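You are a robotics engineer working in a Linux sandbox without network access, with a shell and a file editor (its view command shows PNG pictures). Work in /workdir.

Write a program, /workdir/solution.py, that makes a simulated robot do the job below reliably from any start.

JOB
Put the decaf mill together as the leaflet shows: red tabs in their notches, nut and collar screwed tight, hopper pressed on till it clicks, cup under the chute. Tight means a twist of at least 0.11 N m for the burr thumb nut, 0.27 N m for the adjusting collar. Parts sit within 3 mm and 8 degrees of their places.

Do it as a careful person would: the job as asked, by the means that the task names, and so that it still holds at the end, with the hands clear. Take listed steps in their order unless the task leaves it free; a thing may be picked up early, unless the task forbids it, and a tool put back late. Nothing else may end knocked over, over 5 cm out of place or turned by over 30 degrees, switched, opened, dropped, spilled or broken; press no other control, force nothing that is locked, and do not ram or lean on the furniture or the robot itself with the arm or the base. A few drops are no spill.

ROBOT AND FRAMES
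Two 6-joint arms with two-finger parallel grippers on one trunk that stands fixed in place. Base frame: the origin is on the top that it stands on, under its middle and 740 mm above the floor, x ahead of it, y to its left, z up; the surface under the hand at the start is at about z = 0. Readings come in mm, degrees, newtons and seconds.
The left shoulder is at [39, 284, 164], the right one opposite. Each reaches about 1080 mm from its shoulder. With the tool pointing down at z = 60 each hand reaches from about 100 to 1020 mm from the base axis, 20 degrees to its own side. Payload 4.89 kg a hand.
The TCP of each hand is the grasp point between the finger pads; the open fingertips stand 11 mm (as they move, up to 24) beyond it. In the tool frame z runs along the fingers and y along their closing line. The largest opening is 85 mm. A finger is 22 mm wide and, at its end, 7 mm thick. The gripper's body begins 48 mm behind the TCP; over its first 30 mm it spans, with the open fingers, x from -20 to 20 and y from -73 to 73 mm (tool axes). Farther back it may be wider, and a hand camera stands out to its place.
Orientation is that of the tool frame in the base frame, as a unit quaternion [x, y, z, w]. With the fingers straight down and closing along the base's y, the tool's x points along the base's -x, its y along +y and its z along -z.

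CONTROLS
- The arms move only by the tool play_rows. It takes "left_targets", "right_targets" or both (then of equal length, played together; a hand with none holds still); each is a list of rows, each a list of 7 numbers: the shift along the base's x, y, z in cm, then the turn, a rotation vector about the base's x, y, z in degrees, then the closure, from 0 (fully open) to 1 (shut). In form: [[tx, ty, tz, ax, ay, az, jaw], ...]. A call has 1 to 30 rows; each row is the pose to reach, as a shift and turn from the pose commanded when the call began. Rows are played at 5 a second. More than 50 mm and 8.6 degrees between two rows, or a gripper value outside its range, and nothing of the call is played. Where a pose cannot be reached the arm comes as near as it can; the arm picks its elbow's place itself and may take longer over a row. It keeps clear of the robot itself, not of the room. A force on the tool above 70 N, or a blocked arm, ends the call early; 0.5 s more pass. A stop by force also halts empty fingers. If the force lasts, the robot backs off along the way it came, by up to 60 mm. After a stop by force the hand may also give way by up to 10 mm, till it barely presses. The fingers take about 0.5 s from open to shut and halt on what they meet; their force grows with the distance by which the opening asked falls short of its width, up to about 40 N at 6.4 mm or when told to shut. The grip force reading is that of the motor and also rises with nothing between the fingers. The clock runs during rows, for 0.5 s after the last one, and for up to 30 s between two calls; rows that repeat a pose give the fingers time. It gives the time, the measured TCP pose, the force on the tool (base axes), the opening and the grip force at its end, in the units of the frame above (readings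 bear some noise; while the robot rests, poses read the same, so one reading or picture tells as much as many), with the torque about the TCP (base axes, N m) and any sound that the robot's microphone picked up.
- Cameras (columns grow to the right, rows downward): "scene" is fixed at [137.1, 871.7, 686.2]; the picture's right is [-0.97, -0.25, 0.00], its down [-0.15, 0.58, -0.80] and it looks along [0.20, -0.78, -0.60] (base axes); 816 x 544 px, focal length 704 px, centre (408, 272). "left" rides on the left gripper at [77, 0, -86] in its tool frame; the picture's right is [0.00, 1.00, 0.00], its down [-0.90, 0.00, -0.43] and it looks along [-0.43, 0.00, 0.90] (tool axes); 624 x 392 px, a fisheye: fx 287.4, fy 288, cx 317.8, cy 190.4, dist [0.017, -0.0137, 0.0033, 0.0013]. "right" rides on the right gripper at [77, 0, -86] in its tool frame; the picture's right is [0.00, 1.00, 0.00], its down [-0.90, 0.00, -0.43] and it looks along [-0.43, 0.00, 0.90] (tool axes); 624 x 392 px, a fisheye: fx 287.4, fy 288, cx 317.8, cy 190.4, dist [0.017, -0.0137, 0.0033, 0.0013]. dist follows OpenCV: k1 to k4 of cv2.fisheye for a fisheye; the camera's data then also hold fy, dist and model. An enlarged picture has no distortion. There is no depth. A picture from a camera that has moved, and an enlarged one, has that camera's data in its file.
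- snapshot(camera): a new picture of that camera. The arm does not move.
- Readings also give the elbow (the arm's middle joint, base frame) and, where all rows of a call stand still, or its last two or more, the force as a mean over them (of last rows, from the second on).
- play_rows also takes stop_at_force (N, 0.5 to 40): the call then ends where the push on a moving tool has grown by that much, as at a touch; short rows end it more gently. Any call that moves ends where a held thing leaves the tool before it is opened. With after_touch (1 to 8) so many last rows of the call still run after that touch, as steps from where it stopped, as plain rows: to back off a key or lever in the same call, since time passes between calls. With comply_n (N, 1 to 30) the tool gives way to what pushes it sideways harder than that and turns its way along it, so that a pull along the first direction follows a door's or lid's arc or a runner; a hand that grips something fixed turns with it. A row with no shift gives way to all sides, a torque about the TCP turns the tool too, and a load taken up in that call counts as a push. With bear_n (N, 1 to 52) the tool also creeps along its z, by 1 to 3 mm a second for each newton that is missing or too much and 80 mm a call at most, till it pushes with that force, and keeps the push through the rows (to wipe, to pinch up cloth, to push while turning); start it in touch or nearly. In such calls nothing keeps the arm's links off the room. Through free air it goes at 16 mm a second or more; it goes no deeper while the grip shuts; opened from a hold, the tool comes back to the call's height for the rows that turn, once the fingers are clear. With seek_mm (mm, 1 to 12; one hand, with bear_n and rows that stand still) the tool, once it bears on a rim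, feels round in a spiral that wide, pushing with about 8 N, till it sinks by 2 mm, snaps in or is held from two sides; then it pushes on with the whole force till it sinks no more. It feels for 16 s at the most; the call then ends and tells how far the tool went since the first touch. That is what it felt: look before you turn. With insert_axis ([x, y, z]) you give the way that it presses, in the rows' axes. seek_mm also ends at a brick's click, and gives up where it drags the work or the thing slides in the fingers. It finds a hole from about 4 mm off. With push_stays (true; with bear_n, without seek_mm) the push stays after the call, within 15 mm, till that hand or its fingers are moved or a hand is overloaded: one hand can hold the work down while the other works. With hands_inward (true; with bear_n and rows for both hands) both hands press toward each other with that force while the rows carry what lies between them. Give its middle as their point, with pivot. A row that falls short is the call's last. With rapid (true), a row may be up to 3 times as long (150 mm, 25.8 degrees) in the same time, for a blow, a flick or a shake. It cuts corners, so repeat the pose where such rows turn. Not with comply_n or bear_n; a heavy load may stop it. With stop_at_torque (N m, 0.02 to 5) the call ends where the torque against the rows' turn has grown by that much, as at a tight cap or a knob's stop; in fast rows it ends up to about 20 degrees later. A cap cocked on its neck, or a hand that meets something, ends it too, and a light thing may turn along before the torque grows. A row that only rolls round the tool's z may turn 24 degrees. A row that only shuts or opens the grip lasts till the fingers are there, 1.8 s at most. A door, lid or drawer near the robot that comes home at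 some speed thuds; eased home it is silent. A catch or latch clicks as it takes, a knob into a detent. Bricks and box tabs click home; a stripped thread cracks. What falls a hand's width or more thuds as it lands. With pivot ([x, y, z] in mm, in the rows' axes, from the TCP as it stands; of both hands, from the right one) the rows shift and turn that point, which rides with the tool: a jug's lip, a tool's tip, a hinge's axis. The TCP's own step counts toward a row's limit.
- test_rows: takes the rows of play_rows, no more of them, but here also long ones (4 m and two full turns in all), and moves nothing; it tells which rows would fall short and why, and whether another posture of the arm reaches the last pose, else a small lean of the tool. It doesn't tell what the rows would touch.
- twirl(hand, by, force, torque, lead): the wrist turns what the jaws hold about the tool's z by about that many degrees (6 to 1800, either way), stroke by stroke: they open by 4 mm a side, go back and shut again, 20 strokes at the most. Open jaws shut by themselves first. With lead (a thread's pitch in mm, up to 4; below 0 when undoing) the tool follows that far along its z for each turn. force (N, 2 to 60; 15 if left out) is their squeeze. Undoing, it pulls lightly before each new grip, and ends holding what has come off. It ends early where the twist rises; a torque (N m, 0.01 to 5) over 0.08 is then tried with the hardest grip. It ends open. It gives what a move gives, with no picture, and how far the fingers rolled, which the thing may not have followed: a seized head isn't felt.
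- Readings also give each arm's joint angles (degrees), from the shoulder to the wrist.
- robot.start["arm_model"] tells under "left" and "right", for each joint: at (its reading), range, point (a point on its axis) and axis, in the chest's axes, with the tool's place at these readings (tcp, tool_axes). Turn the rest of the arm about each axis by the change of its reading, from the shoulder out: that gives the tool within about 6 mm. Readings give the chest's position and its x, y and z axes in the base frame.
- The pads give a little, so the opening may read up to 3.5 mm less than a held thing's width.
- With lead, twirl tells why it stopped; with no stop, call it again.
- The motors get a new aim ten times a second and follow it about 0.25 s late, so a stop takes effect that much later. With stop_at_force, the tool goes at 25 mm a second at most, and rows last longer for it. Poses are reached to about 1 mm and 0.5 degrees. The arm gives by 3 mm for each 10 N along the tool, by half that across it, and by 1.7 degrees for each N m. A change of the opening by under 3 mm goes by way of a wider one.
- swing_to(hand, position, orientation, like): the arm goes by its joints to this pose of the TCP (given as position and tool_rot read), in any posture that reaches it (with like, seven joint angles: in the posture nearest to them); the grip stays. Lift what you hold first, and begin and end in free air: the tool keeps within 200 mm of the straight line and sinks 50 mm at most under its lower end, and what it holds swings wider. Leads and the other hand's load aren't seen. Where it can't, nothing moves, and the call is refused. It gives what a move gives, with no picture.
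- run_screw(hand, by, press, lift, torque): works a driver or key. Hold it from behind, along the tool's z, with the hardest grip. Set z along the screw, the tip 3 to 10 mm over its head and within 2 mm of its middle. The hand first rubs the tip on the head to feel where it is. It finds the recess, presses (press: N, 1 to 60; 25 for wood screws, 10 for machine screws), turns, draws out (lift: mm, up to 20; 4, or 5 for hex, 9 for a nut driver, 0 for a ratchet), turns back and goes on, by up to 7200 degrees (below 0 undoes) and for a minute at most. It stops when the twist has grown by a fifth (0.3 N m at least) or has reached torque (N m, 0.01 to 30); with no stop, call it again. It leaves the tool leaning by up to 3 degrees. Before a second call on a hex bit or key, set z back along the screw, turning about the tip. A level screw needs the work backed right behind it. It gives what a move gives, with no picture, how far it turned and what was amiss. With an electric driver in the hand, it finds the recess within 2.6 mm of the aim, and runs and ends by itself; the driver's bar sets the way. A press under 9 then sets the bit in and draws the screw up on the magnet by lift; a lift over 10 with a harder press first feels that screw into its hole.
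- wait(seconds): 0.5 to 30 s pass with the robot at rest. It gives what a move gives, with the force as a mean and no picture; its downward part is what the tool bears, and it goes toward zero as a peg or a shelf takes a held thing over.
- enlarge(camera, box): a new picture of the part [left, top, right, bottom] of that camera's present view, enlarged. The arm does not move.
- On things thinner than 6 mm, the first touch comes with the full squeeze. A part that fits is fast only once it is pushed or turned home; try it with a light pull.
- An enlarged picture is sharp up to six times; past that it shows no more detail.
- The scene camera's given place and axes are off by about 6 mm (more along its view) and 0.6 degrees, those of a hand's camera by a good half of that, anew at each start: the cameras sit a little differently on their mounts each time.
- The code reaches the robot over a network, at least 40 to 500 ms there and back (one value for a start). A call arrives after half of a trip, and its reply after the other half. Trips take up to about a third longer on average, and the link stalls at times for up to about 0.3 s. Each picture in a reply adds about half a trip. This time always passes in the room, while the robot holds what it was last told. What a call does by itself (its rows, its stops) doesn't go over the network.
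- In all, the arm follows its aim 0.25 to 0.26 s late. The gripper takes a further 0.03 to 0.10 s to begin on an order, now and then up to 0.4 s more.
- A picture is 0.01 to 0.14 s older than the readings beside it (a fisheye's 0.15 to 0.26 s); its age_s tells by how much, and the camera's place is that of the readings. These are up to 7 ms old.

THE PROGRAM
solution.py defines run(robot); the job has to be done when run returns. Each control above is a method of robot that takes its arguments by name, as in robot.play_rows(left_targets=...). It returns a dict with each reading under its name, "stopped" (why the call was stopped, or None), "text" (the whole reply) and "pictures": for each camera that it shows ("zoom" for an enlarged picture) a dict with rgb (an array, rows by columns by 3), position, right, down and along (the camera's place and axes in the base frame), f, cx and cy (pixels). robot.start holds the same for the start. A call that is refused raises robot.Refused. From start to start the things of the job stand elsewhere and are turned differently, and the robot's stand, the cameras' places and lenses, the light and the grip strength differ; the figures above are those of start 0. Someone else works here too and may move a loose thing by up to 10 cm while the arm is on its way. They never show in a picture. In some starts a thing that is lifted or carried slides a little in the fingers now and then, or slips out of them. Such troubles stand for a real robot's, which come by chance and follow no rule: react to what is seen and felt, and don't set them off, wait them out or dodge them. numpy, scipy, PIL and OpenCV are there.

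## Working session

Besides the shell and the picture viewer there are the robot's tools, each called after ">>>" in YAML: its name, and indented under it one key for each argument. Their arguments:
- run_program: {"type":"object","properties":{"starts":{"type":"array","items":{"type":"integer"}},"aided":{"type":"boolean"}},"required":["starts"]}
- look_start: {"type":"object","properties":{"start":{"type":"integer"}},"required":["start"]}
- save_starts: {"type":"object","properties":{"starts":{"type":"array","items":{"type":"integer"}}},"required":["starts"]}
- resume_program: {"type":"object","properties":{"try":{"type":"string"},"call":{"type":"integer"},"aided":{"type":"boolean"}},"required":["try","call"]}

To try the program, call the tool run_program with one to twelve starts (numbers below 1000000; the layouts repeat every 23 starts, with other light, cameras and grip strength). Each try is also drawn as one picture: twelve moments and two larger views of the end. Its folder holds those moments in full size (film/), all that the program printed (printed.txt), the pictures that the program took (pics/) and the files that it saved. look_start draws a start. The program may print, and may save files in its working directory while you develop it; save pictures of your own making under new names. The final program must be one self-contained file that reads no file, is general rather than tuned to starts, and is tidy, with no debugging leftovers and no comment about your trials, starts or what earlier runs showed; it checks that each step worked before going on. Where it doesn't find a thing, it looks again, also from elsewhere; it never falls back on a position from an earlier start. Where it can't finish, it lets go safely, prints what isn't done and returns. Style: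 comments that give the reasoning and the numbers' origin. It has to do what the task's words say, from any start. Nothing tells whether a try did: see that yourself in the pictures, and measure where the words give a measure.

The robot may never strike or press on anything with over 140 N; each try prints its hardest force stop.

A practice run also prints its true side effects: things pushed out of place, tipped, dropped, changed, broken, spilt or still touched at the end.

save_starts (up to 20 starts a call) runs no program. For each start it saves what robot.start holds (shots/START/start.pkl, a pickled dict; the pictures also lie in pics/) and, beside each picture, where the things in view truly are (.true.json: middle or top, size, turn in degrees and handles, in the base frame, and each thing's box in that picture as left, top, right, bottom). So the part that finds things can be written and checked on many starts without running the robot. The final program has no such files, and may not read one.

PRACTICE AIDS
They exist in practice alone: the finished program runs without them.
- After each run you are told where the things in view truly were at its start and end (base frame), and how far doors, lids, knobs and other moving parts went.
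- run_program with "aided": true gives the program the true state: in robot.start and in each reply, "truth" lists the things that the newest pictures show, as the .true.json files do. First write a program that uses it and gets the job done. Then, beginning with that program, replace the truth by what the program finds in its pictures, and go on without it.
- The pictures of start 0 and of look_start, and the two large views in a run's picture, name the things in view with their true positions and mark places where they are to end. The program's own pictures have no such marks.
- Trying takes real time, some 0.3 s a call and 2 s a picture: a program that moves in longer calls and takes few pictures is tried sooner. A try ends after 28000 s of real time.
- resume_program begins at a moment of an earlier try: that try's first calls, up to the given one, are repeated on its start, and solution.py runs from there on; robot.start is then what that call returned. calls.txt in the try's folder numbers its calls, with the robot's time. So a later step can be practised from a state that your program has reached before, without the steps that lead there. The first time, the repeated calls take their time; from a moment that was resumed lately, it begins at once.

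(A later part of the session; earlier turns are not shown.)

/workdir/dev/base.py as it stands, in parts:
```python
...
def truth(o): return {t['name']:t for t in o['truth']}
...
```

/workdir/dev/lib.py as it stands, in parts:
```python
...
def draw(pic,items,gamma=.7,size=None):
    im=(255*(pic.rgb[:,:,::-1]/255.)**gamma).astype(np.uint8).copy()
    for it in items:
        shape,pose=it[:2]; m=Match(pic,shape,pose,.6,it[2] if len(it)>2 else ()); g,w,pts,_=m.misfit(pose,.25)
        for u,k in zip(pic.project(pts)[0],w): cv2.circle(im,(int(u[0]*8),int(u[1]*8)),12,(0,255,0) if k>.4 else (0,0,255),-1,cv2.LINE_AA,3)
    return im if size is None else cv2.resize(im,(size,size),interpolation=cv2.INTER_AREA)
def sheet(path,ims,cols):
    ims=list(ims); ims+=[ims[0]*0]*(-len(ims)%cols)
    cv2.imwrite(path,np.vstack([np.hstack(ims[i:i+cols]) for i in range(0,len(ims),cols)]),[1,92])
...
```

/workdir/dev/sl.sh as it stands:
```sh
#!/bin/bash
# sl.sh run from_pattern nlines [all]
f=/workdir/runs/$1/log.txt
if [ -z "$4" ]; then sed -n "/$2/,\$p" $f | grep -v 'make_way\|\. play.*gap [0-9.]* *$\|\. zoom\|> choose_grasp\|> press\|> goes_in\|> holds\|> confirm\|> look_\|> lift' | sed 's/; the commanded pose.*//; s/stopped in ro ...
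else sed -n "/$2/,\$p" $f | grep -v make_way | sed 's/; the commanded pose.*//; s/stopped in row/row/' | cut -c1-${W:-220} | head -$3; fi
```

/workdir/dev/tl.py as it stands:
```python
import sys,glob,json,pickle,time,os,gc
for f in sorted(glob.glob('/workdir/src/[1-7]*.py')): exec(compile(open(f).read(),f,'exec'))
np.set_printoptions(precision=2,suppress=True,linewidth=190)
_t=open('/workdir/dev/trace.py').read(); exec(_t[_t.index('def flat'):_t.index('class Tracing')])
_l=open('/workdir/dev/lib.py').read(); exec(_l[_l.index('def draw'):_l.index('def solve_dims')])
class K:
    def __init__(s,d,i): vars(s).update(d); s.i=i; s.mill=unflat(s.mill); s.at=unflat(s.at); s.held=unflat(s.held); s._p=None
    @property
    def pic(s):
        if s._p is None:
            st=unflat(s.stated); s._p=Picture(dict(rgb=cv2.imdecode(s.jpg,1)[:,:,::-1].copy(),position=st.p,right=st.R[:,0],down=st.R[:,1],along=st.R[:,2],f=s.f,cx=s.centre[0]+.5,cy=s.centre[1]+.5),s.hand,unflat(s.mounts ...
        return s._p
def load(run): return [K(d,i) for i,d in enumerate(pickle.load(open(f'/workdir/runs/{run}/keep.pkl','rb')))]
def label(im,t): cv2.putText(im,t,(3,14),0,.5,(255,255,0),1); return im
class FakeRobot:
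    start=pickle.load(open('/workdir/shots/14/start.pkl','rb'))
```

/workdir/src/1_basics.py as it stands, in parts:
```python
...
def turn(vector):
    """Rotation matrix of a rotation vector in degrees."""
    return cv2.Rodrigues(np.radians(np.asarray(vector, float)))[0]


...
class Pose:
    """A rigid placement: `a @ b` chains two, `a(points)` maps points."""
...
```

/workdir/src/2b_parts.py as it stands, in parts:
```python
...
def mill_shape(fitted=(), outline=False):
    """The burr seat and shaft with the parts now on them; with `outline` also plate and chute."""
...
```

```bash
cd /workdir && for p in sweeper cone nut ring collar seal hopper lid; do echo "== $p"; for s in 0 1 3 4 5 8 22; do awk -v p="> lower $p" 'index($0,p){f=1} f&&/seek_mm/{k=k"S"} f&&/bear_n.: 5/{k=k"w"} f&&/> press 7/{k=k"p"} f&&/^ *[0-9]+ +[0-9.]+     = (True|False)/{sub(/.*= /,""); sub(/\[0.[0-9]s\]/,""); printf "%s %s | ",k,$0; f=0;k=""}' runs/026_start$s/log.txt; done | sed 's/foot //g; s/  */ /g'; echo; done; grep -h 'misjudged' runs/026*/log.txt | sed 's/.*| \([a-z]*\) foot.*err \(\[[^]]*\]\).*misjudged \(\[[^]]*\]\).*/\1 \2 \3/' | sort | awk '{gsub(/[][]/," "); n[$1]++; z[$1]+=$4; zz[$1]+=$4*$4; m[$1]+=$7; mm[$1]+=$7*$7} END{for(k in n) printf "%s n=%d graspz %.2f sd %.2f misjudged z %.2f sd %.2f\n",k,n[k],z[k]/n[k],sqrt(zz[k]/n[k]-(z[k]/n[k])^2),m[k]/n[k],sqrt(mm[k]/n[k]-(m[k]/n[k])^2)}'; grep -h 'mount \[' runs/026*/log.txt | sed 's/.*mount//; s/sup.*//' | cut -c1-120
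```

```text
== sweeper
pp True [ -1.1 0.1 125.9] | pp True [ -0.6 -0.9 123.2] | pp True [ -0.3 0.4 125.5] | p True [ 0. 0. 124.9] | ppp True [ -0.4 -2.1 126.6] | pp True [ -0.8 0.7 125.4] | p True [ -0.7 -0. 125. ] | 
== cone
p True [ -1.1 0.7 138.4] | p True [ -0.6 0.7 139.4] | p True [ -0.6 -0.7 139.4] | p True [ -0. -1.1 138.7] | p True [ -0.2 -1. 139.9] | p True [ 0. -0.1 139.7] | p True [ -0.7 0.9 138.9] | 
== nut
p True [ -0.3 0.4 164.7] | p True [ 0.3 -1.1 164.5] | p True [ -0.2 -0.7 164.8] | ppSp True [ 0. -0. 165.2] | p True [ -0.6 -0.5 164.2] | pp True [ 0.5 0.3 165.1] | p True [ -0.1 0.7 164.4] | 
== ring
pp True [ 0.5 -0.2 132.1] | p True [ -0.1 -0.1 131.5] | p True [ -1.1 -0.3 131.7] | p True [ -0.2 -0.1 131.2] | ppSp True [ -1.2 1.4 131.1] | pSp True [ 2.9 -1.7 130.8] | ppSp True [ 1.1 -3. 131.1] | 
== collar
pp True [ -0.3 -0.1 134.4] | p True [ -1.1 0.6 133.4] | pp True [ -1.1 1.4 133.2] | p True [ 1.3 -0.3 133. ] | p True [ -0.3 0.4 133.8] | ppSp True [ -0.3 0.5 132.8] | p True [ -0.4 -0. 134. ] | 
== seal
p True [ -0.1 -0.8 146.7] | p True [ -0.5 0.3 147.1] | p True [ 0.2 -1.2 147.1] | ppSp False [ 1.8 0.3 154.1] | pp True [ 0.3 0.3 147.9] | p True [ -0.7 0.1 146.8] | pp True [ 0.3 -0.9 147.1] | pp True [ -0.7 -0.9 148.9] | 
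== hopper
p True [ 0. -0.5 157.7] | p True [ -0.3 0.3 156.1] | p True [ -0.6 -1.2 156.4] | p True [ 3. 1. 155.9] | p True [ -0.8 -2.4 157.2] | p True [ 1.5 0.6 159.9] | p True [ -0. 0.5 156.5] | 
== lid
p True [ -0.4 -0.6 221.3] | p True [ -0.7 0.5 221. ] | p True [ -0.1 -0.1 221.3] | p True [ 0. 0.7 221.1] | p True [ 0.1 -0.6 222.3] | p True [ -0.4 0.3 221.8] | p True [ -0. -0.7 221.1] | 
sweeper n=11 graspz -0.09 sd 0.10 misjudged z -0.67 sd 0.53
nut n=10 graspz -0.28 sd 1.13 misjudged z 0.19 sd 1.01
hopper n=10 graspz 0.81 sd 0.84 misjudged z -0.05 sd 0.97
lid n=34 graspz -0.44 sd 0.66 misjudged z -0.08 sd 0.56
ring n=7 graspz -0.31 sd 0.37 misjudged z -1.34 sd 0.45
cup n=18 graspz -0.50 sd 0.00 misjudged z -0.63 sd 0.57
cone n=9 graspz -0.02 sd 0.33 misjudged z -0.72 sd 0.41
seal n=7 graspz -0.29 sd 0.27 misjudged z -1.10 sd 0.38
collar n=7 graspz -0.07 sd 0.31 misjudged z -1.03 sd 0.52
 [ 0.   3.3 -5.6] [-0.6  1.8  0.1]/10 mill [358.5   2.6   0. ] head 177.8 err [0.5 0.9] dyaw -0.2 
 [ 1.7 -1.3 -3.7] [-3.9 -1.9  3. ]/10 mill [359.4   2.4   0. ] head 177.9 err [1.5 0.7] dyaw -0.1 
 [-1.   0.  -1.2] [ 4.9 -0.1 -0.2]/10 mill [302.4 -52.4   0. ] head 176.9 err [-0.5 -0.6] dyaw -0.1 
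 [ 2.  -3.7 -1. ] [-1.8 -3.4  2.7]/10 mill [303.1 -51.5   0. ] head 177.1 err [0.2 0.2] dyaw 0.1 
 [ 0.3  4.2 -3.5] [12.9 -0.  -0.5]/10 mill [362.6 -42.2   0. ] head -178.1 err [ 0.7 -0.4] dyaw -0.1 
 [ 1.5 -1.6 -3.9] [-0.8 -1.7 -1.1]/10 mill [362.9 -43.5   0. ] head -178.3 err [ 0.9 -1.5] dyaw -0.3 
 [ 3.4  2.4 -2.4] [ 8.1 -3.6  3.9]/10 mill [378.2 -39.7   0. ] head 177.4 err [-0.7 -0.2] dyaw -0.6 
 [ 1.8 -0.4  2.2] [-0.9 -2.8  3. ]/10 mill [378.2 -38.1   0. ] head 177.7 err [-0.8  1.3] dyaw -0.3 
 [-0.1  2.   9.6] [ 1.4 -2.5 -0.4]/10 mill [379.9  47.7  -0. ] head -179.5 err [0.9 0.4] dyaw -0.5 
 [-3.2  1.1  6.6] [ 1.9  1.  -3.4]/10 mill [380.7  46.9   0. ] head -179.4 err [ 1.7 -0.4] dyaw -0.4 
 [ 1.3 -1.5 -8.3] [-0.1 -1.4 -0.6]/10 mill [342.4 -28.3   0. ] head -177.7 err [0.4 0.4] dyaw 0.3 
 [ 5.6  1.6 -3.2] [ 0.  -2.7  2. ]/10 mill [343.4 -28.    0. ] head -177.7 err [1.4 0.7] dyaw 0.3 
 [ 1.9 -1.5 -2.8] [ 0.2  0.7 -2.6]/10 mill [497.4 -14.   -0. ] head 7.0 err [0.2 0.2] dyaw 0.0 
 [-3.2  5.6  6. ] [ 4.9  0.5 -0.5]/10 mill [497.9 -14.9   0. ] head 6.8 err [ 0.6 -0.9] dyaw -0.2 
 [-0.1  2.4 -1.2] [-1.4  1.1 -1.8]/10 mill [374.3  10.4   0. ] head -179.7 err [0.3 0.2] dyaw 0.3 
 [-2.4  2.8 -1.1] [ 1.5  0.7 -0.9]/10 mill [374.8   9.9   0. ] head -179.6 err [ 0.8 -0.3] dyaw 0.4 
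 [-4.1  1.2 -2. ] [ 7.4  9.5 -9.3]/10 mill [240.3   2.9  -0. ] head 171.7 err [-0.3 -2.1] dyaw 1.7 
 [ 2.5 -0.3  6.6] [-5.8 -1.1  3.8]/10 mill [240.4   4.8  -0. ] head 170.1 err [-0.1  0.7] dyaw 0.1 
 [-0.4 -2.7  2.6] [ 0.  -0.1 -1.6]/10 mill [373.9   9.5  -0. ] head -179.5 err [-0.1 -0.8] dyaw 0.5 
 [ -3.9   3.2 -14.7] [ 0.7  6.7 -5.7]/10 mill [373.2   9.2   0. ] head -179.0 err [-0.8 -1.4] dyaw 1.0 
 [-1.1  1.   2.1] [-0.1 -2.6 -0.1]/10 mill [274.5  10.7   0. ] head 179.9 err [0.5 0.7] dyaw -0.1 
 [-0.  -1.1 -1.1] [ 2.  -6.1  1.9]/10 mill [275.5  10.3   0. ] head 179.7 err [1.5 0.5] dyaw -0.3 
```

```bash
cd /workdir && cat > dev/h2.py <<'EOF'
exec(open('/workdir/dev/tl.py').read())
ims=[]
for run in ('026_start3','026_start5','026_start8'):
    KK=[k for k in load(run) if k.why.endswith('serve/look_at_mill')][:2]
    for k in KK:
        S=mill_shape(k.fitted,outline=True); t=k.truth['mill']; m=Pose([*t['centre'][:2],0],turn((t['yaw']-90)*Z))@Pose([-34,0,0])
        ims.append(label(draw(k.pic,[(S,m)],size=624),run))
sheet('view/a.jpg',[ims[i] for i in (0,2,4,1,3,5)],3)
EOF
python3 dev/h2.py; W=170 dev/sl.sh 026_start5 '> lower lid' 22 all;  W=200 dev/sl.sh 026_start8 '===== hopper' 30 | grep -v 'examine\|local'
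```

```text
 312  820.0   > lower lid 210
 313  822.0     . play_ r 4 {'stop_at_force': 8} p [374.2   7.3 267.7] F [ 0.5  1.1 -0.2] gap 21.5  
 314  822.9     . play_ r 1  p [374.1   7.4 267.8] F [ 1.4  0.1 -0.3] gap 21.5  
 315  823.7     . play_ r 1  p [373.4   8.3 267.4] F [0.6 0.4 0. ] gap 21.5  
 315  823.7     > goes_in lid
 315  823.7       > press 7 15
 316  827.3         . play_ r 15 {'bear_n': 7} p [373.4   8.7 258. ] F [0.5 2.1 1.8] gap 21.5  heard: pop
 316  827.3         = foot [  0.1  -0.6 222.3] [0.0s]
 316  827.3       = True foot [  0.1  -0.6 222.3] [0.0s]
 316  827.3     = True foot [  0.1  -0.6 222.3] [0.0s]
 316  827.3 > drive_home lid
 316  827.3   = foot [  0.1  -0.6 222.3] ['pop'] [0.0s]
 316  827.3 > let_go
 317  828.3   . play_ r 1  p [373.4   8.3 256.7] F [ 0.3  0.4 -0.1] gap 30.2  
 318  830.0   . play_ r 5  p [374.2   8.  292.4] F [ 0.1 -0.1  0.5] gap 30.2  
 318  830.0 > inspect right lid
 319  831.2   . play_ r 1  p [373.9   7.7 292.5] F [ 0.  -0.2  0.6] gap 85.4  
 320  832.5   . play_ r 3  p [360.7  -1.1 315.6] F [-0.3 -0.2  0.4] gap 85.4  
 321  832.5   . zoom r 95
 321  832.5   = True 0.74:[1.  1.7 1.1]/0.3 true lid foot [374.6   8.9 221. ] tilt 0.0 err [1.6 0.9 0.2] truetilt 0 age 0 [0.4s]
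 321  832.5 ===== cup321
 321  832.5 > take cup
 245  759.4 ===== hopper245
 245  759.4 > take hopper
 249  768.8     = hopper foot [ 383.4 -251.6    5.6] tilt 10.1 err [ 1.8 -0.5  1. ] tt 10 sup 0.29 0.18 0.14 0.22 [2.6s]
 253  779.3     = hopper foot [ 383.3 -251.5    5.5] tilt 10.3 err [ 1.7 -0.4  1. ] tt 10 sup 0.29 0.28 [0.2s]
 258  787.4   = held [-0.2 -0.  63.3] axis [   0.    0. -100.] | hopper foot [ 383.3 -251.4    5.5] tilt 10.3 err [ 1.7 -0.3  1. ] tt 10 misjudged [-0.1 -0.   0.2] [3.9s]
 260  792.1 > set_in hopper
 263  795.9     = mill [274.2  10.5   0. ] head 179.3 err [0.2 0.9] dyaw -0.7 sup 0.27 0.26 0.27 0.25 0.45 0.53 [0.6s]
 265  799.4     = held [-2.9  0.3 65.9] axis [  9.3  -0.1 -99.6] | hopper foot [276.   12.2 192.3] tilt 5.4 err [-0.4 -0.3  1.1] tt 3 sup 0.23 0.31 0.28 0.30 [0.4s]
 265  799.4   > lower hopper 225
 268  808.3         . play_ r 20 {'bear_n': 7} p [275.3  12.  225.8] F [-5.1 -1.1  6.2] gap 77.0  heard: snap
 268  808.3         = foot [  1.5   0.6 159.9] [0.0s]
 268  808.3       = True foot [  1.5   0.6 159.9] [0.0s]
 268  808.3     = True foot [  1.5   0.6 159.9] [0.0s]
 268  808.3 > drive_home hopper
 269  810.8     = foot [  1.5   0.6 159.9] [0.0s]
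 270  813.3     = foot [  1.    0.3 159.5] [0.0s]
 271  815.9     = foot [ -0.2  -1.  152.4] [0.0s]
 271  815.9   = foot [ -0.2  -1.  152.4] ['snap'] [0.0s]
 271  815.9 > let_go
 273  820.0   !! Trouble the right hand was held up on its way (out of reach)
 273  820.0 > recover
 274  821.9   . wait r 0 {'seconds': 1.0} p [276.3  12.1 262. ] F [ 0.5 -0.2  0. ] gap 85.1  
 274  821.9   > let_go
 276  824.1 ===== hopper276
 276  824.1 > seek hopper True True
 276  824.1   > find_on_mill hopper
 281  836.7     = hopper foot [273.4  11.3 158.3] tilt 0.0 err [-0.6  1.3  2.3] tt 0 sup 0.23 0.19 0.17 0.23 0.12 0.12 [4.8s]
```

View /workdir/view/a.jpg

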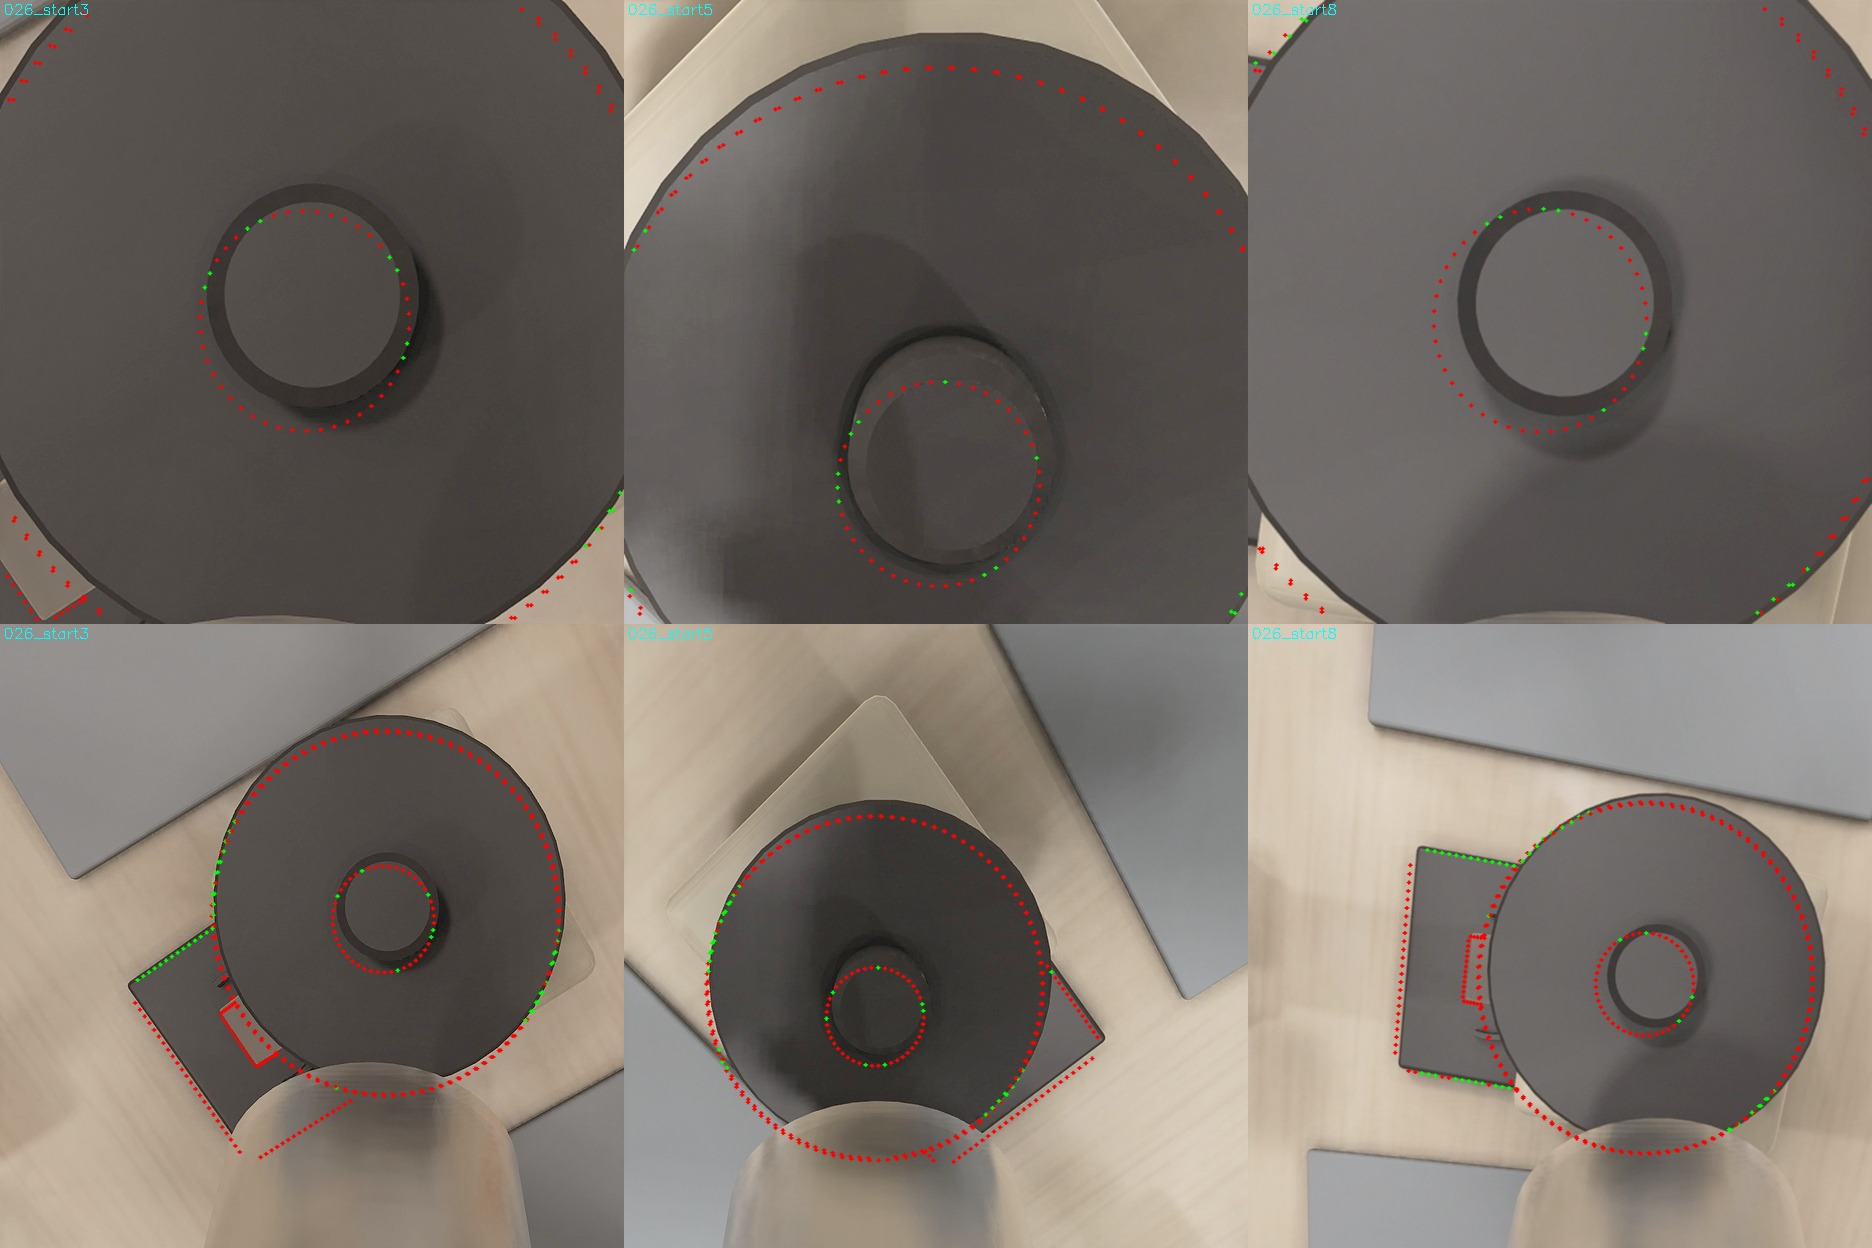

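```bash
cd /workdir && ls && wc -l src/*
```

```text
__pycache__
dev
pics
runs
shots
solution.py
src
start0
view
   98 src/1_basics.py
  100 src/2a_shape.py
   96 src/2b_parts.py
  191 src/3_vision.py
  100 src/3b_search.py
  131 src/4_kinematics.py
  287 src/5_rig.py
  362 src/6_scene.py
  449 src/7_job.py
 1814 total
```

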